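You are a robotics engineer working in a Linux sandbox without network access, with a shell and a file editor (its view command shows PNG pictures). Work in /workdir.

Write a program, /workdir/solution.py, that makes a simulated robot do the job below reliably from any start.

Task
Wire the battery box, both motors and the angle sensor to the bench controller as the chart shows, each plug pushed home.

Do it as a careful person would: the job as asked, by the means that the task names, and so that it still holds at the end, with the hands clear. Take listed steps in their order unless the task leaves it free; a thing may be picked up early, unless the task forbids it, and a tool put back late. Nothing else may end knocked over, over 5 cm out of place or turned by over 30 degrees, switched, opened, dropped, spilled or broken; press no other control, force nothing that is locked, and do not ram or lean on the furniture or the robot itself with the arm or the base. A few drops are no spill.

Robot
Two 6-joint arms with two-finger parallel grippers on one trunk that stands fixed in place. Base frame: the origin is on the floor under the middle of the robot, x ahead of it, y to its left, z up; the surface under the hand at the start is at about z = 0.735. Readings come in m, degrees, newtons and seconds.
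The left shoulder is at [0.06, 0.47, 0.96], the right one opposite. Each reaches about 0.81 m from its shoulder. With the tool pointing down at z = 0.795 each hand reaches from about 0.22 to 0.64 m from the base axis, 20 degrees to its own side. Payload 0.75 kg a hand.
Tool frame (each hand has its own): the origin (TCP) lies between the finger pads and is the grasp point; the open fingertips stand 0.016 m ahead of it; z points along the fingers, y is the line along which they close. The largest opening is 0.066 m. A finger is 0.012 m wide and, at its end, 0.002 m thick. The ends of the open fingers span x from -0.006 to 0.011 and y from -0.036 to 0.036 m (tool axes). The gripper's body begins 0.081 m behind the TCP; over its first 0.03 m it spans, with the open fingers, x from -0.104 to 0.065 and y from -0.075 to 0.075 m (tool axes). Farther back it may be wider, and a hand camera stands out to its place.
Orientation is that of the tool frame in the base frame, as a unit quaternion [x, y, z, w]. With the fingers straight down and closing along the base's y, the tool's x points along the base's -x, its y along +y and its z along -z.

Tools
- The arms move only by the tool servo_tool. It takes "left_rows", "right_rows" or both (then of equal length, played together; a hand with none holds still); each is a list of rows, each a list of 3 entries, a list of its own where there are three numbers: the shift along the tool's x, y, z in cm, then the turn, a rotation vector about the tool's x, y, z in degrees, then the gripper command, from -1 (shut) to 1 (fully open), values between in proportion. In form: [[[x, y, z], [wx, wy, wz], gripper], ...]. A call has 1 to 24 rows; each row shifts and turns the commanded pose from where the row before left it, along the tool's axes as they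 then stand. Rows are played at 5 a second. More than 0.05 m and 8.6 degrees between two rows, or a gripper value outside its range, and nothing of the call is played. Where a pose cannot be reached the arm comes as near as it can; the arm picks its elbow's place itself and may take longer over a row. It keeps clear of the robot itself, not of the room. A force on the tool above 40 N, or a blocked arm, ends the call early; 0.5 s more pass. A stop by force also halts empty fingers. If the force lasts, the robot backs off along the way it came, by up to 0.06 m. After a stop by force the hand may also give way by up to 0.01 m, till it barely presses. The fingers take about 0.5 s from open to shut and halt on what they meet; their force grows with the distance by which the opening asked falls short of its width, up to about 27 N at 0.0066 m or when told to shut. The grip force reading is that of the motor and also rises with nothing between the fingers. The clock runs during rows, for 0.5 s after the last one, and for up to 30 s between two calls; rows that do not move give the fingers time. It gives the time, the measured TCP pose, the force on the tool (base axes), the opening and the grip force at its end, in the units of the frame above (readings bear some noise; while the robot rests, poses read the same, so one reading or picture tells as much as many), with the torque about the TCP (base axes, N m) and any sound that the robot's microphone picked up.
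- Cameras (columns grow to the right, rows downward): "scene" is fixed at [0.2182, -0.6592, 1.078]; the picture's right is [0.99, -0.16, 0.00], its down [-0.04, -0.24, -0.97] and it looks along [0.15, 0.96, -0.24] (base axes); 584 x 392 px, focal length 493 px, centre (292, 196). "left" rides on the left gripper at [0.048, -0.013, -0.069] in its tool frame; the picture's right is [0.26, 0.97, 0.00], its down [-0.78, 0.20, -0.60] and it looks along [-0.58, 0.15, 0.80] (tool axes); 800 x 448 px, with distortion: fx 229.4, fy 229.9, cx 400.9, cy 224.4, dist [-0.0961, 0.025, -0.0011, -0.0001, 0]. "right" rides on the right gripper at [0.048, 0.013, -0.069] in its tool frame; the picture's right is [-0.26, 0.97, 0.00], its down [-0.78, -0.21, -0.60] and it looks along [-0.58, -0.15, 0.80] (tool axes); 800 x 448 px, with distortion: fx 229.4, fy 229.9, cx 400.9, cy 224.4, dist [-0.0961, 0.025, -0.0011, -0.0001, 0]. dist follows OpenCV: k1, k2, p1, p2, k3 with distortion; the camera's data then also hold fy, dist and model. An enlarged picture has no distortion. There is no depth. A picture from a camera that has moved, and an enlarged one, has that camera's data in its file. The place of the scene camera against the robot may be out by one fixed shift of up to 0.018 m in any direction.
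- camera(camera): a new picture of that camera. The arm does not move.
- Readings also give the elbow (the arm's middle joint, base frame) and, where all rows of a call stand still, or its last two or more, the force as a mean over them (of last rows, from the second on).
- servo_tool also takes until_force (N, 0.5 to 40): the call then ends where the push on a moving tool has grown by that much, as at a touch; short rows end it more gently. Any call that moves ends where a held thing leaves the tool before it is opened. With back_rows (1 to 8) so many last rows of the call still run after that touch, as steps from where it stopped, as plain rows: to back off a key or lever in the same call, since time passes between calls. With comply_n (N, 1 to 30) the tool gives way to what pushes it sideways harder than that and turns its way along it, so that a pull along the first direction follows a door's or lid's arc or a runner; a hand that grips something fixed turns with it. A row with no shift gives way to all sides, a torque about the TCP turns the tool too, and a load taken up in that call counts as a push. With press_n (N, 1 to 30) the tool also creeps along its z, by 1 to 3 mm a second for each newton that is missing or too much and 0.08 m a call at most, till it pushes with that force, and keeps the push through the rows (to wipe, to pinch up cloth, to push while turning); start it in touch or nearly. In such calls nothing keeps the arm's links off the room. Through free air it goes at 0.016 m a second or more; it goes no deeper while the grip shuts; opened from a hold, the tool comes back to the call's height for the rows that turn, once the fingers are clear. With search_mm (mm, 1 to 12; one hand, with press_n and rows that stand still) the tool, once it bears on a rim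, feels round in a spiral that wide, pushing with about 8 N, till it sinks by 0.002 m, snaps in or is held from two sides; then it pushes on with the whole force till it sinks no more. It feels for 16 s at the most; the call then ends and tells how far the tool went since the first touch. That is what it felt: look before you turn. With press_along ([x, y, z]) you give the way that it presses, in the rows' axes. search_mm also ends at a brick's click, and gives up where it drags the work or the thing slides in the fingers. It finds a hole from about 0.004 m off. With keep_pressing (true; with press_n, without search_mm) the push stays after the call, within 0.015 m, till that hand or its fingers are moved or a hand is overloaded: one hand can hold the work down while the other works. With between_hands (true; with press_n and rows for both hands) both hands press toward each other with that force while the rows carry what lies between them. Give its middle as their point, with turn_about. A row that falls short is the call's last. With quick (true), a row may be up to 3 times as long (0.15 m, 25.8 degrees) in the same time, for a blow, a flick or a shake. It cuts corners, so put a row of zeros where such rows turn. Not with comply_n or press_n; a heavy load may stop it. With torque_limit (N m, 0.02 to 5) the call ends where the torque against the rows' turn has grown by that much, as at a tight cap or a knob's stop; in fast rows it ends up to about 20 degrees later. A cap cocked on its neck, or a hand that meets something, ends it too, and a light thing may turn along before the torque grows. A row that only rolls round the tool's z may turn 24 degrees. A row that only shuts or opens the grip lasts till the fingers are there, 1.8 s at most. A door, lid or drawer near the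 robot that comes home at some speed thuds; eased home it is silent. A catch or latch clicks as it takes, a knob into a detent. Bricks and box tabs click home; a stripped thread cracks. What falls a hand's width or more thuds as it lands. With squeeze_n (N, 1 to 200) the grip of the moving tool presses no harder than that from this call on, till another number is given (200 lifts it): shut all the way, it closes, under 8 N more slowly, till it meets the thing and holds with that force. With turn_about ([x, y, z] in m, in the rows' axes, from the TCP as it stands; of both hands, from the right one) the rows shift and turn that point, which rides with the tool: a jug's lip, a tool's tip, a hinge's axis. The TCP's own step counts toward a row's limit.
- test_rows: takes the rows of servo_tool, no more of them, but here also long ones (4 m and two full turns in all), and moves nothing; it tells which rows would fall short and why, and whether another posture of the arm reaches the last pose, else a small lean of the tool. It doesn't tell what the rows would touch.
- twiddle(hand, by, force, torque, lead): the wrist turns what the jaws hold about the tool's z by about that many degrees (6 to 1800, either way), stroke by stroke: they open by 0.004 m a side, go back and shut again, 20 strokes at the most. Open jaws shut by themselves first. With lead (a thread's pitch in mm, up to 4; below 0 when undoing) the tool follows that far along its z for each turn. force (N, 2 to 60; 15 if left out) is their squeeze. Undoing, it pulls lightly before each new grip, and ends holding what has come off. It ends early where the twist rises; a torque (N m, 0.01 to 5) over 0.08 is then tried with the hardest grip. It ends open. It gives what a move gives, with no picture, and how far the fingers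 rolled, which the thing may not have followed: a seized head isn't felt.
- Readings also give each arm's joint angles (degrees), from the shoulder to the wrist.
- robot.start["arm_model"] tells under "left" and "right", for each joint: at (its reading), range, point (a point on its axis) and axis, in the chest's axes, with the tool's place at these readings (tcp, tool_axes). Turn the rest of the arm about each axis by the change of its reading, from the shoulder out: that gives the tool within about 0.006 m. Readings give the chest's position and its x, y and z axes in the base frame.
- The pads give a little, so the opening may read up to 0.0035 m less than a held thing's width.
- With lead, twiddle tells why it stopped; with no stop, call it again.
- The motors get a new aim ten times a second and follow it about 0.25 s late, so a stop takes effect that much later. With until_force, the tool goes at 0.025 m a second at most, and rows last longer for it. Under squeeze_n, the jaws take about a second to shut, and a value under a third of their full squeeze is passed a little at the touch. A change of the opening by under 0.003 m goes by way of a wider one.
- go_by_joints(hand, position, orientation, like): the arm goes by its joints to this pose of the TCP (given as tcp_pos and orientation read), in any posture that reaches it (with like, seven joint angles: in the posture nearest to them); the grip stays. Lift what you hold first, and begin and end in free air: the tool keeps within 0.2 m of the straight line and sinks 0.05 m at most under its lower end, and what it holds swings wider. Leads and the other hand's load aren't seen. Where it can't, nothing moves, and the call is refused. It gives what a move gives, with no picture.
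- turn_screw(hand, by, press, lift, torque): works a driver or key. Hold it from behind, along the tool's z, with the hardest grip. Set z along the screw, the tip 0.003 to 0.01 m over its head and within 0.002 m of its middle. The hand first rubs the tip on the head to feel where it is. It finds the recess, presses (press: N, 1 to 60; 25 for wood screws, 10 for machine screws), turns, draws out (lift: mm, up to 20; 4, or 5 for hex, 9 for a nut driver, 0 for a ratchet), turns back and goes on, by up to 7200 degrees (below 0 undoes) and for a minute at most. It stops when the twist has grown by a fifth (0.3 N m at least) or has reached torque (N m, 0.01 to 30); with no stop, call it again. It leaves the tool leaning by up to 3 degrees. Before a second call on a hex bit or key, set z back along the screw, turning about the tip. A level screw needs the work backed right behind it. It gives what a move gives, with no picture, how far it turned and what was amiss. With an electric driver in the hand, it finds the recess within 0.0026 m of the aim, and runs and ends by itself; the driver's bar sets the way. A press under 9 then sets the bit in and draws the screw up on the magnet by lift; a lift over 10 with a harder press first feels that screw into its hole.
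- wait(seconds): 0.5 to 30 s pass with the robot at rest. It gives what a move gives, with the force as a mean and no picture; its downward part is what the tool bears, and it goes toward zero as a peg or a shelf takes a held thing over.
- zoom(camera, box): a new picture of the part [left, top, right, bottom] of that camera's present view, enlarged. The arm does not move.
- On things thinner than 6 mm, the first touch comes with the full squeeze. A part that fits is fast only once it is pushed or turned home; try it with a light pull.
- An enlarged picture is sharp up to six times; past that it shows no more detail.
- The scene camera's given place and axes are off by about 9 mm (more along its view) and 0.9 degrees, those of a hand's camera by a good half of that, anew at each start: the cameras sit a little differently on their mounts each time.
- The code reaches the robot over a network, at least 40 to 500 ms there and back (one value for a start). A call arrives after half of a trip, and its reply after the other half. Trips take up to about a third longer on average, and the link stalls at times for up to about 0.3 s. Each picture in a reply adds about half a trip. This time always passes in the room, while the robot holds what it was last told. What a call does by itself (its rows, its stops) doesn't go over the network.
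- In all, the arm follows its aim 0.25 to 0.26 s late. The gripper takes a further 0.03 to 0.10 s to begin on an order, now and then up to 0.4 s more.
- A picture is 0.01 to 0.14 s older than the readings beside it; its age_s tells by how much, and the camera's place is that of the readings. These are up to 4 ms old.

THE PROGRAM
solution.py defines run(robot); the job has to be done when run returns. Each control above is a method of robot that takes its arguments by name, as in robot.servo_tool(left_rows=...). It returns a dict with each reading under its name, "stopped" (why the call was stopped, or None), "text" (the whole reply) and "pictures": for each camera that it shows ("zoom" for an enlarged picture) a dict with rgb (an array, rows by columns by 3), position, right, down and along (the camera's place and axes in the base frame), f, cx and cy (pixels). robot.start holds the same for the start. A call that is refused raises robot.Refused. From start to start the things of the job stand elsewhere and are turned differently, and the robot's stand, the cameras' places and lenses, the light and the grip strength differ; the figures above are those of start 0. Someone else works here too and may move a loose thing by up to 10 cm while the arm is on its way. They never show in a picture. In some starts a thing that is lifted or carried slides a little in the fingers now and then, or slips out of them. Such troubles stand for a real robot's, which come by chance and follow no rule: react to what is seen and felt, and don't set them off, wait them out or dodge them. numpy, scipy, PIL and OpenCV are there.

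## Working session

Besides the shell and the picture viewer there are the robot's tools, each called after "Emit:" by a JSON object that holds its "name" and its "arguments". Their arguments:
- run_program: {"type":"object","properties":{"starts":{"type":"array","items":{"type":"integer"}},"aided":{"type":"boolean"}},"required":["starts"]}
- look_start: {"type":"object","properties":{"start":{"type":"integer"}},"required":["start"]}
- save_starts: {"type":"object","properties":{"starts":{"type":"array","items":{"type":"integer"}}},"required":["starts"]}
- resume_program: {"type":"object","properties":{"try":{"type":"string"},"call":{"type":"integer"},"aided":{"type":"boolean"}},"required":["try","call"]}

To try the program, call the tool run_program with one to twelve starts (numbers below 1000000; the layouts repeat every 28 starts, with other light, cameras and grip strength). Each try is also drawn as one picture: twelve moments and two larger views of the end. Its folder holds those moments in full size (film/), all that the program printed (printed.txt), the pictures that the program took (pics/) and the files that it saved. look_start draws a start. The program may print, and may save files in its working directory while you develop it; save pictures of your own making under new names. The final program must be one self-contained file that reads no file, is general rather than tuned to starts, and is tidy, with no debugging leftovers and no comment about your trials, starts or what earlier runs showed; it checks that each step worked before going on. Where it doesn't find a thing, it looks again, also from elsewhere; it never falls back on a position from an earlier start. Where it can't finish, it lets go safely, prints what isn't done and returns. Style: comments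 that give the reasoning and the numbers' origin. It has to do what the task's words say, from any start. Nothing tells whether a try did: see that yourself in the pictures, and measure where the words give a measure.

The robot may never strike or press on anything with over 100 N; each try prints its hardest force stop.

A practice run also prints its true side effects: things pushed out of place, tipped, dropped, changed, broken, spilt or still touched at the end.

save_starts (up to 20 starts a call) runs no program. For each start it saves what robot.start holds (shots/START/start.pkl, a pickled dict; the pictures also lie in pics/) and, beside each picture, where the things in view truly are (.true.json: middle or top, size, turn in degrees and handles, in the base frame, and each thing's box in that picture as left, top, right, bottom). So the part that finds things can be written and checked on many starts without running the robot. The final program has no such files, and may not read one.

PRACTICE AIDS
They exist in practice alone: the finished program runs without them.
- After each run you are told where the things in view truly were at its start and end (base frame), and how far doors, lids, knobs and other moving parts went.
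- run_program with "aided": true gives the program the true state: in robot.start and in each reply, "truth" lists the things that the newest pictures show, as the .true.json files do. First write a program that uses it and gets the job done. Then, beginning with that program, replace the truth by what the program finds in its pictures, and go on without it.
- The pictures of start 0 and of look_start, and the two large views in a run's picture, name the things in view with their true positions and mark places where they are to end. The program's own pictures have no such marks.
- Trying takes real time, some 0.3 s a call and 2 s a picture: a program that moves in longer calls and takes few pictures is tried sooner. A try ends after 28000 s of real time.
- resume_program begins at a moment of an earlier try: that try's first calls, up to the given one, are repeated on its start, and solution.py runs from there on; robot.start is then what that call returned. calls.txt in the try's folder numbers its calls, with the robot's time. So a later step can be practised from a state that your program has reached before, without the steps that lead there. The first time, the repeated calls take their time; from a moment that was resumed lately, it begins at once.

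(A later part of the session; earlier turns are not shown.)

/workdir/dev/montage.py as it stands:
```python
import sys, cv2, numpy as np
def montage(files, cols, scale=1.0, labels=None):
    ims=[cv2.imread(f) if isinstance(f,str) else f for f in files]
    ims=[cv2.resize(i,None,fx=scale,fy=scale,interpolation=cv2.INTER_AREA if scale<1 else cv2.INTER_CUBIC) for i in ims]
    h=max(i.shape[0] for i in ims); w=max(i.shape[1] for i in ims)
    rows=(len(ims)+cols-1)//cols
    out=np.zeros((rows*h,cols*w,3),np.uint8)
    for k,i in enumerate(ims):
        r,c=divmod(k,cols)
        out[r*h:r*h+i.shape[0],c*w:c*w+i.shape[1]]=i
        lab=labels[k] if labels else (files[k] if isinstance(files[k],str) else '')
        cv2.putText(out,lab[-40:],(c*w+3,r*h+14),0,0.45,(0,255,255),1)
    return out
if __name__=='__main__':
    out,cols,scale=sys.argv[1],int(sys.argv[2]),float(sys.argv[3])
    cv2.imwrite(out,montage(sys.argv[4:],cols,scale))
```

```bash
cd /workdir/runs/013_start0; grep -v "press " log.txt | cut -c1-190
```

```text
[2]   find_mount: 59/66 change [ 2.   2.5 -4.8  0.   0.1 -0. ]
[4]   find_mount: 58/65 change [ 2.1  0.6 -8.7  0.3  0.1 -0.2]
[6]   find_row: 145/237 change [-5.   1.8  8.1 -0.3 -1.6 -3.8]
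[6]   find_row: 148/240 change [  4.  -30.8   4.1  -0.1  -1.6  -3.8]
[8]   find_row: 300/328 change [  0.7 -26.1   3.6  -1.8  -0.5   0.1]
[8]   row [477 112 735]@1 [ 0.  -0.3 -0.  -0.9  1.6 -0.3]
[10]   find_row: 267/292 change [-2.5  0.4  3.   2.1 -3.4  0.6]
[10]   row [474 118 735]@1 [ 0.   0.5 -1.2  0.3  4.3  0.4]
[10] connect red
[12]   find_plug: 132/148 change [ 1.5  3.8 -4.4 -1.1  0.6 -1.6]
[13]   find_plug: 134/148 change [ 0.3  1.7 -3.4  1.3  0.8 -1.3]
[13] survey -> ['[417 386 742]@-16', '[447 489 742]@-17']
[13] pick left red [417 386 742]@-16 0.140
[15]   find_plug: 128/148 change [-1.1 -0.1 -0.8 -2.4  2.6 -1. ]
[19]   grip: 130/148 change [ 0.8 -0.4  0.3  1.6 -0.6 -0.2]
[21]   width 0.0149 held off [-0.3  0.  -0.1  0.   0.1  0. ] F [ 2.3 -0.6  3.5]
[22] insert left red PWR
[25]   sight: 89/110 change [-0.4  0.3  0.6 -0.2  0.3 -0.8]
[25]   sight: 130/137 change [-3.9 -4.7 -4.2 -1.1  2.9 -1.2]
[25]   row [483 109 735]@-0 [-0.   1.4 -1.4 -1.3  1.6 -0.1]
[27]   sight: 91/111 change [ 0.  -0.1 -0.  -0.3 -1.  -0.3]
[27]   sight: 89/89 change [-0.6  1.6  1.5  0.3 -0.5  0.3]
[35]    ! None ['heard: snap']
[38]   pushed True [ 1.3  1.4 -2.5  0.  -0.1 -0. ] q [35.6 37.8 89.5 -5.  46.  40.4]
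[42] connect red
[44]   find_plug: 129/148 change [ 0.1  0.  -0.7 -1.8 -0.5 -2.5]
[44] survey -> ['[443 416 742]@43']
[44] pick left red [443 416 742]@43 0.140
[46]   find_plug: 128/148 change [ 3.   1.3 -5.7  1.4 -1.7 -2.5]
[50]   grip: 129/148 change [-2.5 -0.3  1.3 -2.5  0.9 -0.5]
[53]   width 0.0148 held off [0.1 0.  0.  0.  0.3 0. ] F [ 4.1 -0.6 -0.4]
[54] insert left red battery box
[57]   sight: 90/109 change [ 0.2  0.3  0.4 -0.1  0.5  0.2]
[57]   sight: 100/101 change [-3.4  4.2  4.3 -0.4 -1.6  1.1]
[57]   row [479 115 735]@-0 [-0.3  0.6 -0.6 -0.2  2.6 -0.3]
[59]   sight: 91/109 change [-0.  -0.1  0.4 -0.  -1.  -0. ]
[59]   sight: 68/68 change [ 0.6  0.2 -0.6 -0.1  0.   0. ]
[67]    ! None ['heard: snap']
[70]   pushed True [-0.1  0.3  0.1 -0.1  0.2 -0. ] q [ 12.9  26.1 112.7  -3.6  31.   15.3]
[74] connect yellow
[76]   find_plug: 134/148 change [-1.3 -0.8 -0.1  0.4  0.4  5.5]
[77]   find_plug: 100/148 change [ 1.5  0.5 -0.8  0.2  1.1  5.5]
[77] survey -> ['[341 103 742]@-9', '[358 207 742]@-9']
[77] pick left yellow [358 207 742]@-9 0.140
[79]   find_plug: 116/148 change [-0.2  0.5 -1.8  0.5 -0.6  5.6]
[83]   grip: 116/148 change [ 0.2 -0.1 -0.1 -0.4  0.3 -0.1]
[85]   width 0.0152 held off [ 0.3  0.   1.   0.  -0.2  0. ] F [-1.9  1.5  1.2]
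[86] insert left yellow winch motor
[89]   sight: 62/107 change [ 2.2  0.1 -2.  -0.3  1.3 -0.1]
[89]   sight: 128/132 change [-1.8  1.7  3.9  0.7 -1.1  0.5]
[89]   row [478 116 735]@-0 [-0.3  0.4 -0.7 -0.   3.3 -0.3]
[91]   sight: 62/108 change [-0.7  0.1  0.4 -0.5 -1.7  0.4]
[91]   sight: 95/105 change [ 0.   0.2 -0.9  0.   0.4 -0.3]
[101]    ! None ['heard: snap']
[104]   pushed True [-0.4 -0.3  0.1 -0.   0.1  0.2] q [ 26.4  30.1 104.7  -5.6  35.6  30.3]
[108] connect yellow
[110]   find_plug: 130/148 change [ 1.5  0.4  1.   0.2  1.1 -0.7]
[110] survey -> ['[336 100 742]@-46']
[110] pick left yellow [336 100 742]@-46 0.140
[112]   find_plug: 132/148 change [ 0.5 -0.3 -0.5 -0.6  0.5 -0.9]
[115]   grip: 130/148 change [ 0.5  0.1  0.2  0.2 -0.6  0.1]
[119]   width 0.0151 held off [-0.3  0.   0.   0.   0.   0. ] F [ 1.2 -1.2  0.3]
[120] insert left yellow B
[123]   sight: 96/110 change [ 0.   0.1  0.2 -0.1  1.5 -0.3]
[123]   sight: 110/120 change [-1.9  0.7 -2.  -0.1  1.8 -0.1]
[123]   row [479 115 735]@-0 [-0.1  0.6 -0.8 -0.4  2.9  0.1]
[125]   sight: 94/110 change [ 0.1  0.   0.2  0.  -2.1 -0.2]
[125]   sight: 89/89 change [-0.3  0.1  0.9 -0.  -0.4  0.1]
[133]    ! None ['heard: snap']
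[136]   pushed True [-0.5 -0.1  0.1 -0.2  0.4 -0.3] q [41.5 44.1 76.9 -4.3 51.9 43.8]
[140] connect blue
[142]   find_plug: 100/110 change [ 0.4 -3.1 -4.2 -2.2 -0.5 -2. ]
[146]   find_plug: 137/148 change [-0.1  1.  -1.2 -1.1  0.8 -5.8]
[146] survey -> ['[441  15 742]@-2', '[452 138 742]@-6']
[146] pick left blue [452 138 742]@-6 0.279
[148]   find_plug: 71/148 change [1.4 4.  0.6 0.5 0.  9.1]
[148] TROUBLE in pick the blue plug no longer lies where it was seen
[148] TROUBLE in connect the blue plug no longer lies where it was seen
[150] connect blue
[152]   find_plug: 77/86 change [-2.5  0.5 -3.3  1.6 -0.8 11.5]
[154]   find_plug: 137/148 change [ 0.6 -0.2 -0.5 -1.4  1.3 -5.3]
[154] survey -> ['[442  15 742]@176', '[452 140 742]@-5']
[154] pick left blue [452 140 742]@-5 0.279
[156]   find_plug: 72/148 change [0.1 3.8 0.3 0.5 0.  9.1]
[156] TROUBLE in pick the blue plug no longer lies where it was seen
[156] TROUBLE in connect the blue plug no longer lies where it was seen
[158] connect green
[160]   find_plug: 137/148 change [ 1.6  0.1 -0.6  0.8 -0.3 -5.8]
[161]   find_plug: 131/148 change [ 2.4  0.5 -1.6  1.7 -0.  -5. ]
[161] survey -> ['[351 -83 742]@25', '[307  14 742]@24']
[161] pick right green [351 -83 742]@25 0.209
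[163]   find_plug: 131/148 change [-3.1  1.1  0.8 -0.1  2.  -5.2]
[166]   grip: 131/148 change [ 0.9 -0.2  0.7 -1.4 -0.2 -0.4]
[168]   width 0.0147 held off [ 0.4  0.  -0.4  0.  -0.1  0. ] F [-2.8 -6.   1. ]
[169] insert right green angle sensor
[170]    ! stopped in row 1 (right hand): the held thing left the tool; the commanded pose is now the measured one ['stopped in row 1 (right hand): the held thing left the tool; the commande
[170] TROUBLE in insert the right arm was stopped: stopped in row 1 (right hand): the held thing left the tool; the commanded pose is now the measured one
[170] TROUBLE in connect the right arm was stopped: stopped in row 1 (right hand): the held thing left the tool; the commanded pose is now the measured one
[174] connect green
[176]   find_plug: 136/148 change [-1.   0.5 -1.5  0.7 -0.2 -5.6]
[177]   find_plug: 133/148 change [ 3.3  0.7 -2.   1.3  0.7  7.1]
[177] survey -> ['[347 -92 742]@22', '[305  13 742]@24']
[177] pick right green [347 -92 742]@22 0.209
[179]   find_plug: 132/148 change [-2.6 -0.1  0.5 -0.6  0.5  6.7]
[182]   grip: 113/148 change [ 0.9 -0.4  0.1 -2.6 -0.4 -1.1]
[185]   width 0.015 held off [-1.   0.  -0.4  0.  -0.   0. ] F [-0.5 -0.4  0.3]
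[186] insert right green angle sensor
[189]   sight: 95/113 change [-0.7 -0.2  1.1  0.4  1.7 -0.1]
[189]   sight: 120/120 change [-5.2 -1.2 -0.4 -0.3  0.2  0.2]
[189]   row [480 116 735]@-0 [ 0.7  0.3 -0.6 -1.3  1.7  0.9]
[191]   sight: 88/113 change [ 0.5 -0.2 -0.5  0.  -0.8 -0.2]
[191]   sight: 96/96 change [ 0.5  0.4 -0.8 -0.3  0.1  0.5]
[198]   sight: 89/113 change [ 0.1 -0.  -0.1 -0.  -0.4 -0. ]
[198]   sight: 95/95 change [ 0.3 -0.2 -0.9  0.3  0.5 -0.9]
[207]    ! None ['heard: snap']
[210]   pushed True [ 1.9 -0.5 -0.8  0.   0.1 -0.2] q [40.1 40.  85.8 -9.6 44.7 46.2]
[214] connect green
[216]   find_plug: 131/148 change [ 2.5 -0.3 -1.   1.4  0.7 -0.1]
[216] survey -> ['[311   9 742]@60']
[216] pick left green [311   9 742]@60 0.279
[218]   find_plug: 129/148 change [ 2.7 -0.1 -1.8  0.4  0.3 -0.3]
[222]   grip: 115/148 change [ 0.8  0.7 -0.1  2.  -0.5  0.4]
[225]   width 0.015 held off [ 0.2  0.   0.   0.  -0.1  0. ] F [-0.9  1.3  3.8]
[226] insert left green 2
[229]   sight: 88/111 change [-0.9  0.1  1.2 -0.8  2.5  0.5]
[229]   sight: 113/127 change [-0.3  0.1 -1.  -0.6  1.3 -0.5]
[229]   row [481 115 735]@-0 [-0.1  0.6 -0.6 -0.9  2.4  0.3]
[231]   sight: 93/112 change [-0.5 -0.1  0.2 -0.1 -0.3 -0.2]
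[231]   sight: 100/108 change [-0.5  0.7  0.9  0.7  0.1  0.6]
[239]    ! None ['heard: snap']
[242]   pushed True [ 0.1  0.1 -0.2 -0.4 -0.3  0.3] q [ 52.1  54.8  57.3 -15.4  55.8  58.7]
[246] connect blue
[248]   find_plug: 60/97 change [ 0.1 -2.3  0.1 -1.  -0.7 -2.6]
[250]   find_plug: 137/148 change [-0.7  1.7 -1.3 -1.3  0.6 -6. ]
[250] survey -> ['[444  15 742]@-3', '[458 137 742]@-6']
[250] pick left blue [458 137 742]@-6 0.349
[252]   find_plug: 90/148 change [ 2.6  4.7 -0.2  0.1 -0.3  8.8]
[256]   grip: 102/148 change [ 2.8  0.3 -2.3  4.3 -0.5  1.2]
[258]   width 0.0154 held off [ 0.8  0.   0.7  0.  -0.2  0. ] F [-4.4  6.   2.4]
[259] insert left blue A
[260]    ! None ['heard: pop']
[262]   sight: 44/111 change [-0.5  0.4  0.9 -0.4 15.5 -0.7]
[262]   sight: 148/171 change [ 1.8 -1.5  1.3  0.1 -2.2 -0.1]
[262]   row [479 116 735]@0 [-0.2  0.5 -0.5 -0.5  2.6  0.1]
[265]   sight: 44/113 change [  0.    0.2  -0.9   0.2 -11.8   0.9]
[265]   sight: 54/78 change [-0.3 -0.7  0.3  0.8  0.9 -0.2]
[268]   sight: 52/111 change [ 0.2  0.2  1.  -0.2 -1.8  0.5]
[268]   sight: 90/96 change [-0.   0.8 -0.  -0.1  1.5  0.4]
[278]    ! None ['heard: snap']
[281]   pushed True [ 2.8  1.2 -0.8 -0.2 -0.1  0.3] q [ 43.   35.9  96.9 -27.2  31.1  63.6]
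[285] connect blue
[287]   find_plug: 68/108 change [ 1.6 -1.  -0.6 -1.2 -0.4  1.5]
[287] survey -> ['[441  18 742]@-14']
[288] pick left blue [441  18 742]@-14 0.349
[290]   find_plug: 104/148 change [-12.4   2.9  -3.1   2.5  -1.4 -14. ]
[294]   grip: 75/148 change [ 1.9  1.2 -0.5  1.3 -0.8  1.7]
[296]   width 0.0147 held off [0.9 0.  0.2 0.  0.1 0. ] F [-4.4  5.6  3.5]
[297] lay_down left [370  40 742]@0
[304] connect blue
[306]   find_plug: 91/148 change [ 2.9  1.6 -0.4 -0.   2.   0.5]
[306] survey -> ['[376  35 742]@-30']
[307] pick left blue [376  35 742]@-30 0.279
[309]   find_plug: 133/148 change [-1.   0.  -1.7 -2.2  0.2  1.8]
[312]   grip: 100/148 change [ 1.3  0.6 -1.4  4.3 -1.   0.5]
[316]   width 0.0149 held off [-1.   0.   1.8  0.   0.   0. ] F [ 3.8 -5.5  0. ]
[317] lay_down left [310  20 742]@0
[324] connect blue
[326]   find_plug: 89/148 change [-0.9  1.2 -1.4 -0.   1.6 -0.4]
[326] survey -> ['[320  12 742]@-45']
[326] pick right blue [320  12 742]@-45 0.140
[328]   find_plug: 124/148 change [ 1.4  0.8  0.1 -1.3  1.   0.9]
[332]   grip: 120/148 change [ 1.2 -0.2 -0.2 -2.6 -0.2 -1.1]
[336]   width 0.0149 held off [-0.2  0.   1.9  0.   0.1  0. ] F [ 1.8  4.5 -0.2]
[337] insert right blue catch motor
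[340]   sight: 86/108 change [-0.1 -0.2  0.5 -0.6 -1.1 -0.3]
[340]   sight: 134/146 change [-0.7 -0.  -1.2 -0.1  0.5  0.3]
[340]   row [480 116 735]@0 [ 0.8  0.4 -0.6 -1.5  1.5  0.9]
[343]   sight: 85/108 change [-0.1  0.1  0.2 -0.5  0.9 -0.1]
[343]   sight: 110/125 change [-0.4  0.9  0.2  0.6  0.1  0.8]
[351]    ! None ['heard: snap']
[354]   pushed True [ 0.7  0.1  0.1  0.1  0.3 -0.3] q [46.6 55.1 55.7 -3.9 62.6 49.6]
[358] end 65.257684689
```

View /workdir/runs/013_start0/film.png

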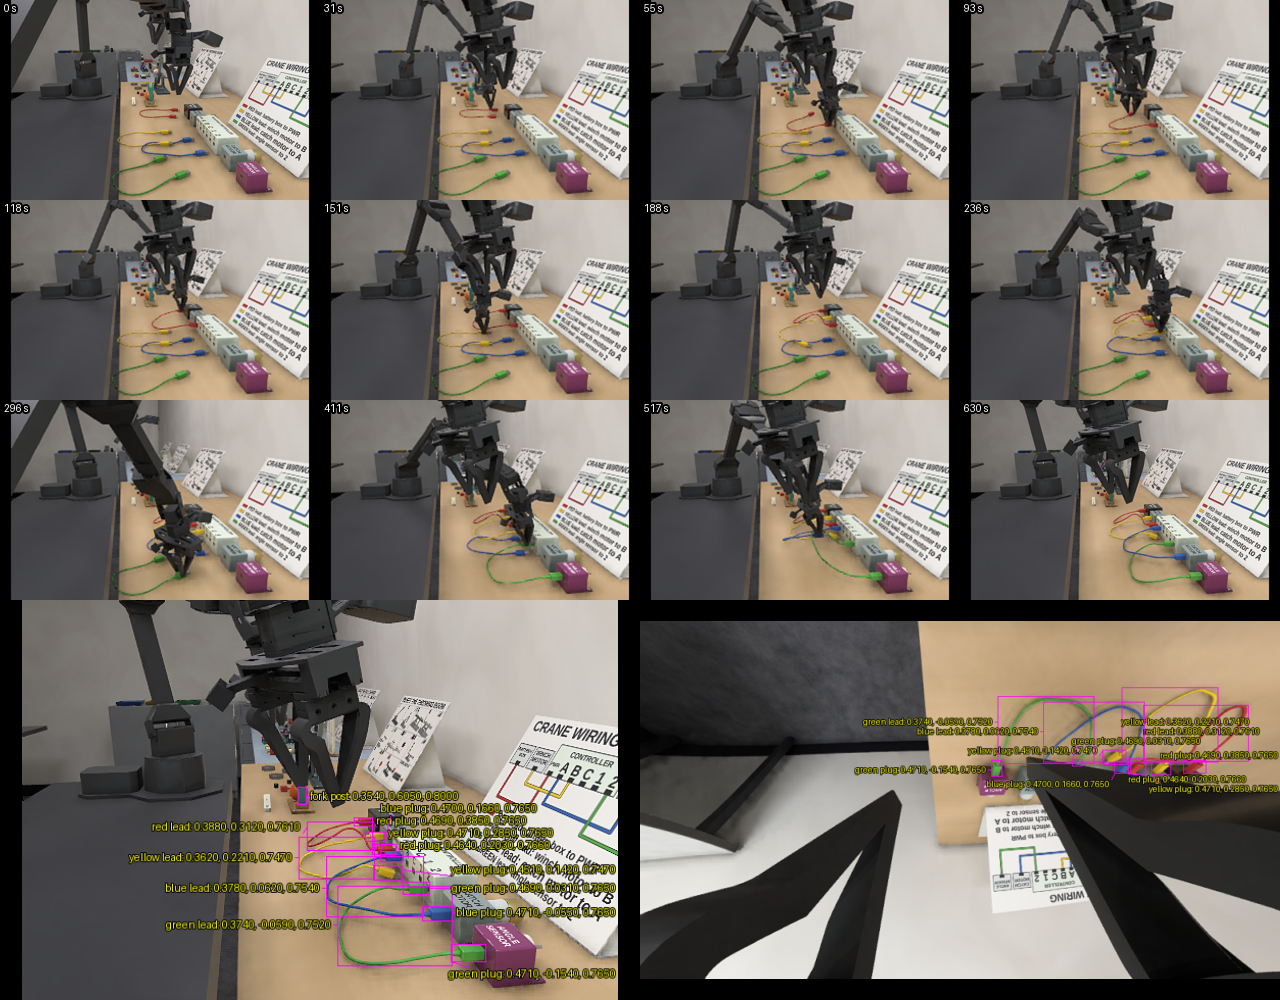

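```bash
cd /workdir/runs/013_start0; python /workdir/dev/montage.py /workdir/view/m.jpg 3 0.75 v006.jpg v008.jpg v010.jpg v089.jpg v146.jpg v148.jpg v152.jpg v256.jpg v262.jpg v268.jpg v290.jpg v294.jpg v306.jpg v312.jpg v326.jpg
```

```text
(no output)
```

View /workdir/view/m.jpg

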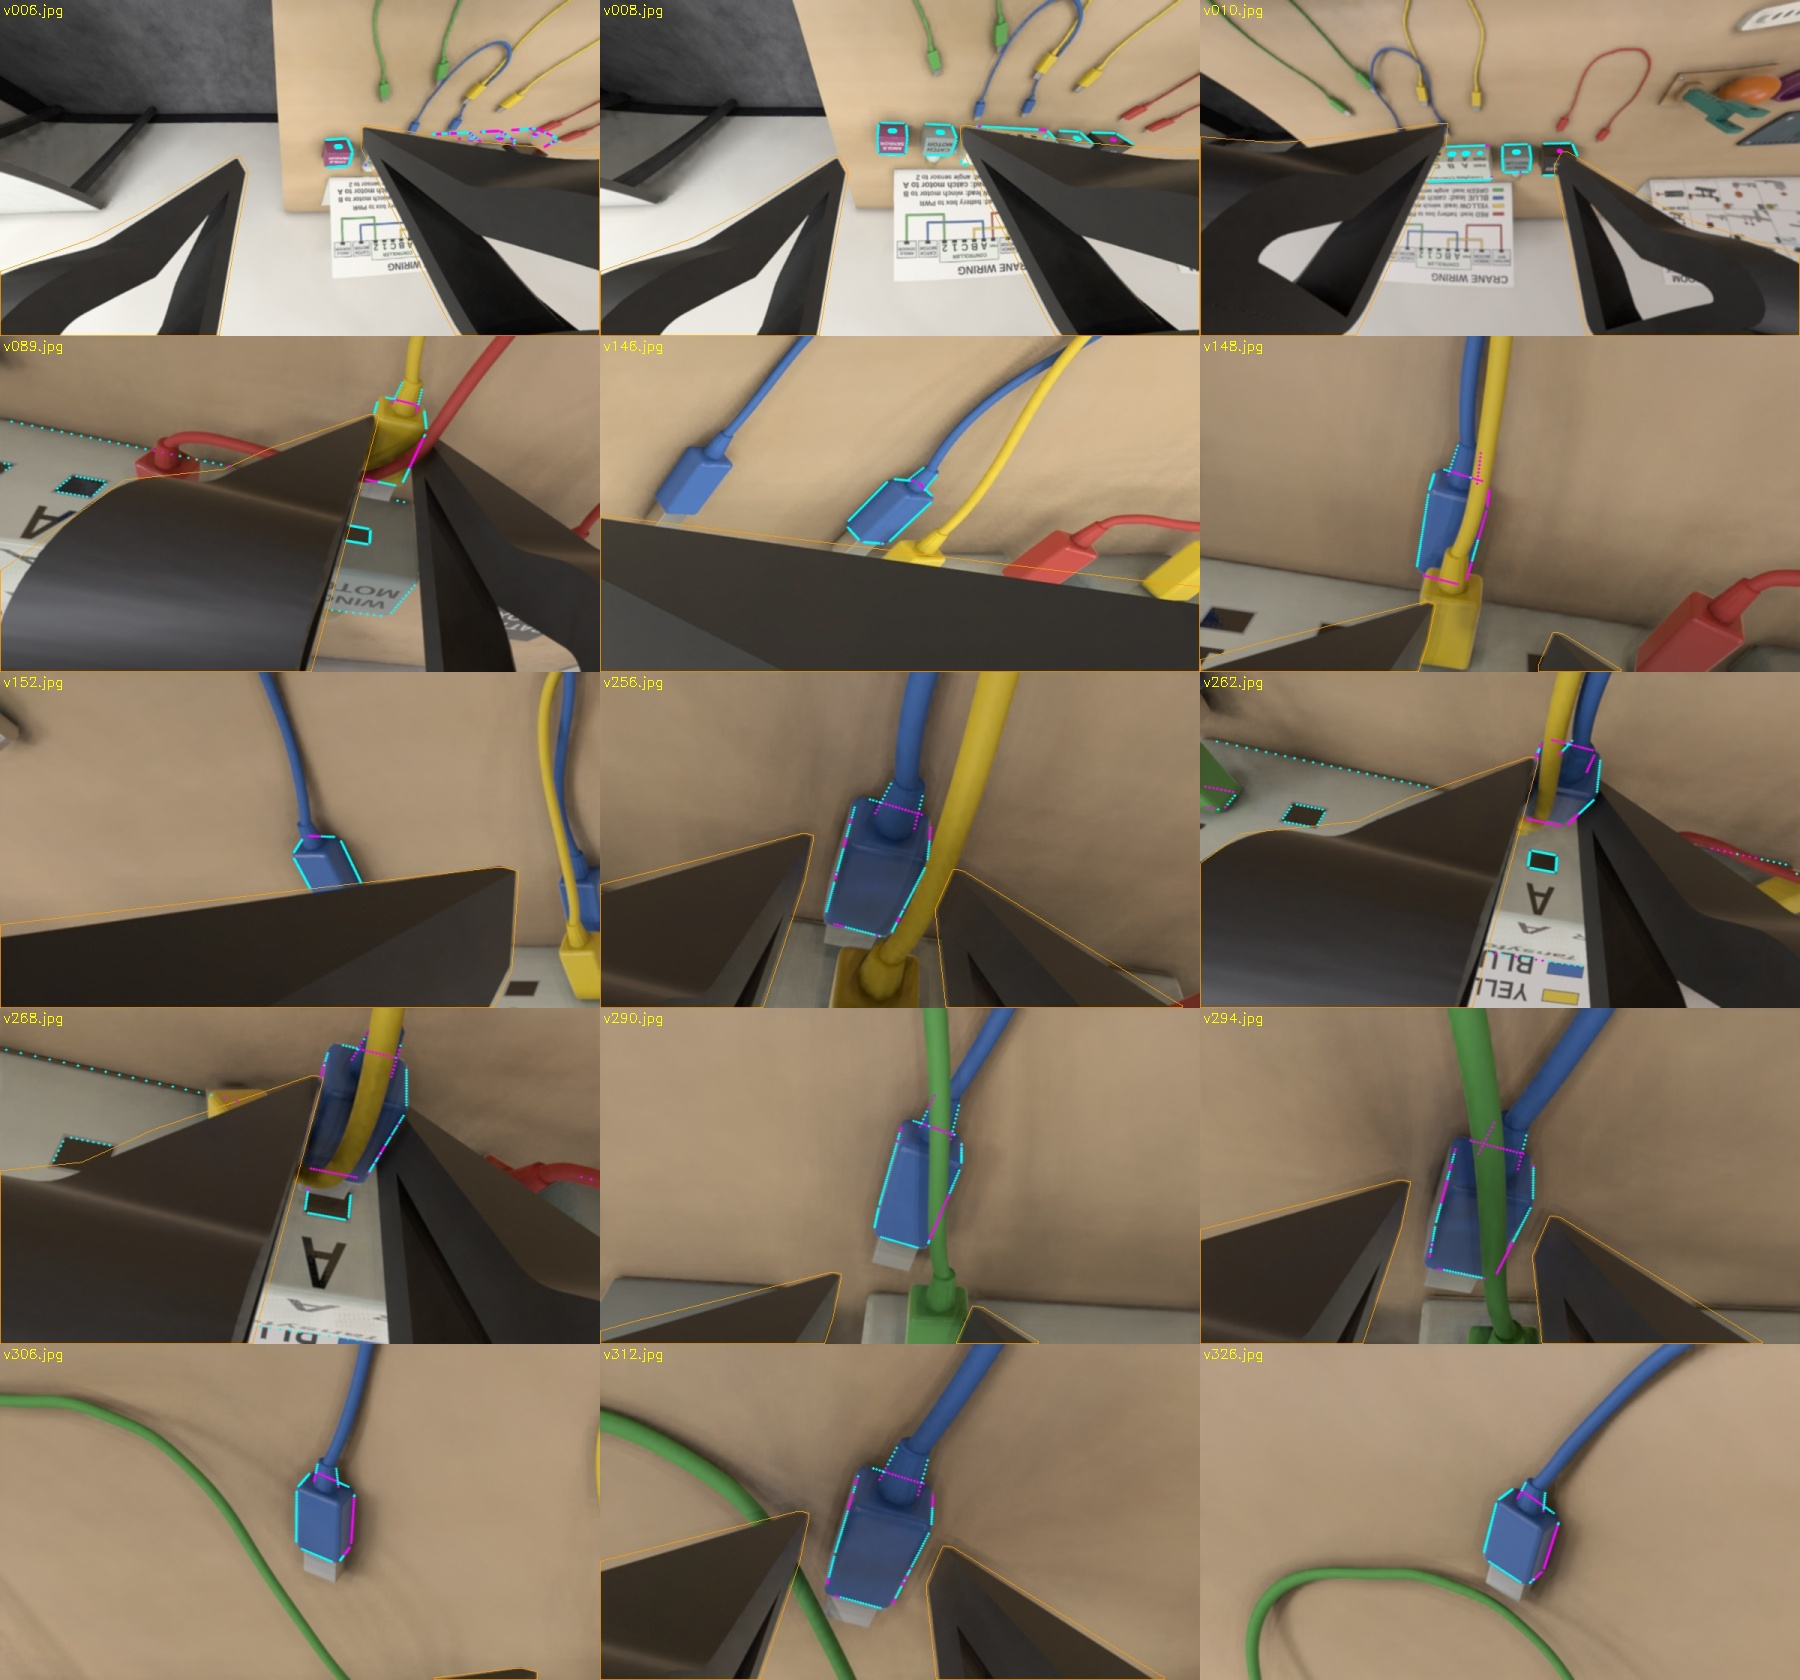

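```bash
cd /workdir/dev; ls; cat build.sh; cat p1_geometry.py p2_models.py
```

```text
__pycache__
ba0.py
build.sh
cal.py
cal_all.py
cal_fing.py
cal_plug.py
cal_row.py
cal_row2.py
exp1.py
exp2.py
exp3.py
exp4.py
h.py
kin.py
montage.py
p1_geometry.py
p2_models.py
p3_vision.py
p4_arm.py
p5_job.py
plot.py
sol.py
t1.py
t2.py
t3.py
t4.py
t5.py
t6.py
t7.py
t8.py
vis.py
cd /workdir/dev; cat p1_geometry.py p2_models.py p3_vision.py p4_arm.py p5_job.py > sol.py
"""Wire the battery box, both motors and the angle sensor to the bench controller.

The arms are soft and their readings are some millimetres and degrees out, while a socket leaves
half a millimetre of play. So all fine work goes by the hand cameras: outline models of the fingers,
a plug and the row of devices are fitted to the pictures, in the frame of the tool.
"""
from dataclasses import dataclass

import cv2
import numpy as np
from scipy.ndimage import gaussian_filter1d
from scipy.optimize import least_squares
from scipy.spatial.transform import Rotation

MM = 0.001
DEG = np.pi / 180
TABLE = 0.735

# The four lines of the wiring chart: a lead's colour and the two sockets that it joins.
WIRING = {'red': ('battery box', 'PWR'), 'yellow': ('winch motor', 'B'),
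          'blue': ('catch motor', 'A'), 'green': ('angle sensor', '2')}

IDENTITY = np.eye(4)


class Trouble(Exception):
    """A step did not work; the text says what was seen or felt."""


# ---------------------------------------------------------------- poses (4 x 4 matrices)

def pose(R=None, p=(0, 0, 0)):
    T = np.eye(4)
    if R is not None:
        T[:3, :3] = R
    T[:3, 3] = p
    return T


def rot(vector):
    return cv2.Rodrigues(np.asarray(vector, float))[0]


def rotvec(R):
    return Rotation.from_matrix(R).as_rotvec()


def shift(x=0, y=0, z=0):
    return pose(p=(x, y, z))


def nudge(x):
    """The pose of a small shift x[:3] and turn x[3:]."""
    return pose(rot(x[3:]), x[:3])


def inv(T):
    return pose(T[:3, :3].T, -T[:3, :3].T @ T[:3, 3])


def gap(A, B):
    """Shift and turn that lead from pose A to pose B, in the axes that both are given in."""
    return np.r_[B[:3, 3] - A[:3, 3], rotvec(B[:3, :3] @ A[:3, :3].T)]


def apply(T, points):
    return np.asarray(points) @ T[:3, :3].T + T[:3, 3]


def unit(v):
    return v / (np.linalg.norm(v, axis=-1, keepdims=True) + 1e-12)


def spread(mm, degrees):
    """Standard deviations of a pose's three shifts and three turns."""
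    return np.r_[np.ones(3) * mm * MM, np.ones(3) * degrees * DEG]


def corners(T, half):
    return apply(T, np.array([(a, b, c) for a in (-1, 1) for b in (-1, 1) for c in (-1, 1)]) * half)


def flat(p, heading):
    """A level pose at p whose x axis has that heading."""
    return pose(rot([0, 0, heading]), p)


def heading_of(T):
    return np.arctan2(T[1, 0], T[0, 0])


def leaning(tilt):
    """Tool axes with the fingers down, closing along y, and their tips swung forward by tilt."""
    return rot([0, -tilt, 0]) @ np.diag([-1.0, 1.0, -1.0])


# ---------------------------------------------------------------- shapes, as measured in enlarged pictures

# An outline is an array with one row for each edge point: place (3), tangent (3), outward normal (3), kind.
STEP, DARK = 0, 1  # any change of colour; dark inside and light outside

# The devices are screwed down in one row. Its frame: origin on the table under the middle of the
# controller's front, x into the devices, y to the left. Each device: middle y, width, depth, height (mm).
DEVICES = [(271, 75, 65, 50), (170.2, 65.3, 50, 50), (0, 215.2, 70, 58), (-170.2, 65.3, 50, 50), (-270.7, 60, 50, 50)]
SOCKETS = {'battery box': 271, 'winch motor': 170.2, 'PWR': 85, 'A': 51, 'B': 17, 'C': -17, '1': -51, '2': -85,
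           'catch motor': -170.2, 'angle sensor': -270.7}
ROUND = ('battery box', 'PWR')  # 6.4 mm across; the others are 13 x 9 mm

# A plug's frame: origin in the middle of its body, x toward its nose.
BODY = np.array([14, 8, 7]) * MM  # half sizes
NOSE = {'red': 10 * MM, 'yellow': 13 * MM, 'blue': 13 * MM, 'green': 13 * MM}

# Middle hue, half width of the hue range and least saturation; the table's wood has hue 28 to 43 and
# a saturation under 0.52. Purple is the angle sensor's housing.
HUES = {'red': (5, 13, 0.48), 'yellow': (46, 11, 0.57), 'green': (100, 30, 0.33), 'blue': (220, 16, 0.33),
        'purple': (335, 22, 0.33)}

# Sections through a finger (mm): distance from its tip, tool x of the side that faces the camera, thickness.
FINGER = [(0, 6, 1.5), (40, 14.5, 20.3), (53, 19.5, 22), (64, 26.5, 24.5), (71, 24.5, 27), (80, 20, 33)]


def segment(a, b, outward, kind, spacing):
    a, b = np.asarray(a, float), np.asarray(b, float)
    n = max(1, round(np.linalg.norm(b - a) / spacing))
    points = a + (b - a) * ((np.arange(n) + 0.5) / n)[:, None]
    return np.c_[points, np.tile(np.r_[unit(b - a), outward, kind], (n, 1))]


def box_outline(lo, hi, radius, eye, spacing):
    """The silhouette of a box with rounded edges as seen from eye."""
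    parts = []
    for k in range(3):
        ij = [(k + 1) % 3, (k + 2) % 3]
        for sign in np.array([(-1, -1), (-1, 1), (1, -1), (1, 1)]):
            corner = np.where(sign > 0, hi[ij], lo[ij])
            if ((eye[ij] - corner) * sign > 0).sum() != 1:
                continue
            # One of this edge's two faces is seen: the line of sight grazes its rounding.
            axis = corner - sign * radius
            sight = eye[ij] - axis
            sine, sight = radius / np.hypot(*sight), unit(sight)
            across = np.array([-sight[1], sight[0]])
            normal = sight * sine + across * np.sign(across @ sign) * np.sqrt(1 - sine ** 2)
            a, b, outward = np.zeros((3, 3))
            a[ij] = b[ij] = axis + radius * normal
            outward[ij] = normal
            a[k], b[k] = lo[k] + radius + MM / 2, hi[k] - radius - MM / 2
            parts.append(segment(a, b, outward, STEP, spacing))
    return np.vstack(parts)


def socket_pose(name):
    return shift(0, SOCKETS[name] * MM, 30 * MM)


def seat_pose(name):
    """The pose of a plug that is home: its body lies against the device's front."""
    return socket_pose(name) @ shift(-BODY[0])


def socket_outline(name, spacing):
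    middle = socket_pose(name)[:3, 3] - [0.2 * MM, 0, 0]
    if name in ROUND:
        angle = np.arange(0, 2 * np.pi, spacing / (4.8 * MM))
        outward = np.c_[0 * angle, np.cos(angle), np.sin(angle)]
        return np.c_[middle + 3.2 * MM * outward, np.cross([1, 0, 0], outward), outward, 0 * angle + DARK]
    y, z = np.eye(3)[1:] * MM
    return np.vstack([segment(middle + s * a - b, middle + s * a + b, unit(s * a), DARK, spacing)
                      for s in (-1, 1) for a, b in ((6.5 * y, 3.7 * z), (4.5 * z, 5.7 * y))])


def row_outline(eye, chief=None):
    """The devices' fronts and tops and their sockets; the chief socket gets three times the points."""
    boxes = np.vstack([box_outline(np.array([0, y - w / 2, 0]) * MM, np.array([d, y + w / 2, h]) * MM, 3.5 * MM, eye, 4 * MM)
                       for y, w, d, h in DEVICES])
    boxes = boxes[(boxes[:, 0] < 5 * MM) | (boxes[:, 2] > 45 * MM)]
    return np.vstack([boxes] + [socket_outline(name, (0.5 if name == chief else 1.5) * MM) for name in SOCKETS])


def plug_outline(eye):
    """A plug's body, and the cone behind it that takes up the cable."""
    x0, x1, r0, r1 = np.array([-23.5, -15, 2.95, 4.07]) * MM
    sight = unit(eye[1:])
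    sine = np.clip((r0 + (r1 - r0) / (x1 - x0) * (eye[0] - x0)) / np.hypot(*eye[1:]), -0.99, 0.99)
    normals = [sight * sine + s * np.array([-sight[1], sight[0]]) * np.sqrt(1 - sine ** 2) for s in (-1, 1)]
    cone = [segment(np.r_[x0, r0 * n], np.r_[x1, r1 * n], np.r_[0, n], STEP, MM) for n in normals]
    return np.vstack([box_outline(-BODY, BODY, 1.7 * MM, eye, 0.7 * MM)] + cone)


def finger_corner(side, width, up, near, outer):
    """A corner, in the tool's frame, of the finger's section that lies up (mm) from its tip."""
    ups, near_x, thickness = np.transpose(FINGER)
    x = np.interp(up, ups, near_x) if near else -4.1 - 0.34 * up
    y = 0.1 + (np.interp(up, ups, thickness) if outer else 0.09 * up)
    return np.array([x * MM, side * (width / 2 + y * MM), (16 - up) * MM])


def finger_section(side, width, up):
    return [finger_corner(side, width, up, near, outer) for near in (0, 1) for outer in (0, 1)]


def finger_outline(width):
    parts = []
    for side in (-1, 1):
        edges = [((1, 1, 1), (22, 1, 1), [1, side, 0], 2), ((1, 0, 0), (30, 0, 0), [-1, -side, 0], 2.5),
                 ((0, 0, 0), (0, 1, 0), [0, -side, 1], 1.2), ((0, 1, 0), (0, 1, 1), [1, 0, 1], 1)]
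        parts += [segment(finger_corner(side, width, *a), finger_corner(side, width, *b), outward, DARK, spacing * MM)
                  for a, b, outward, spacing in edges]
    return np.vstack(parts)
```

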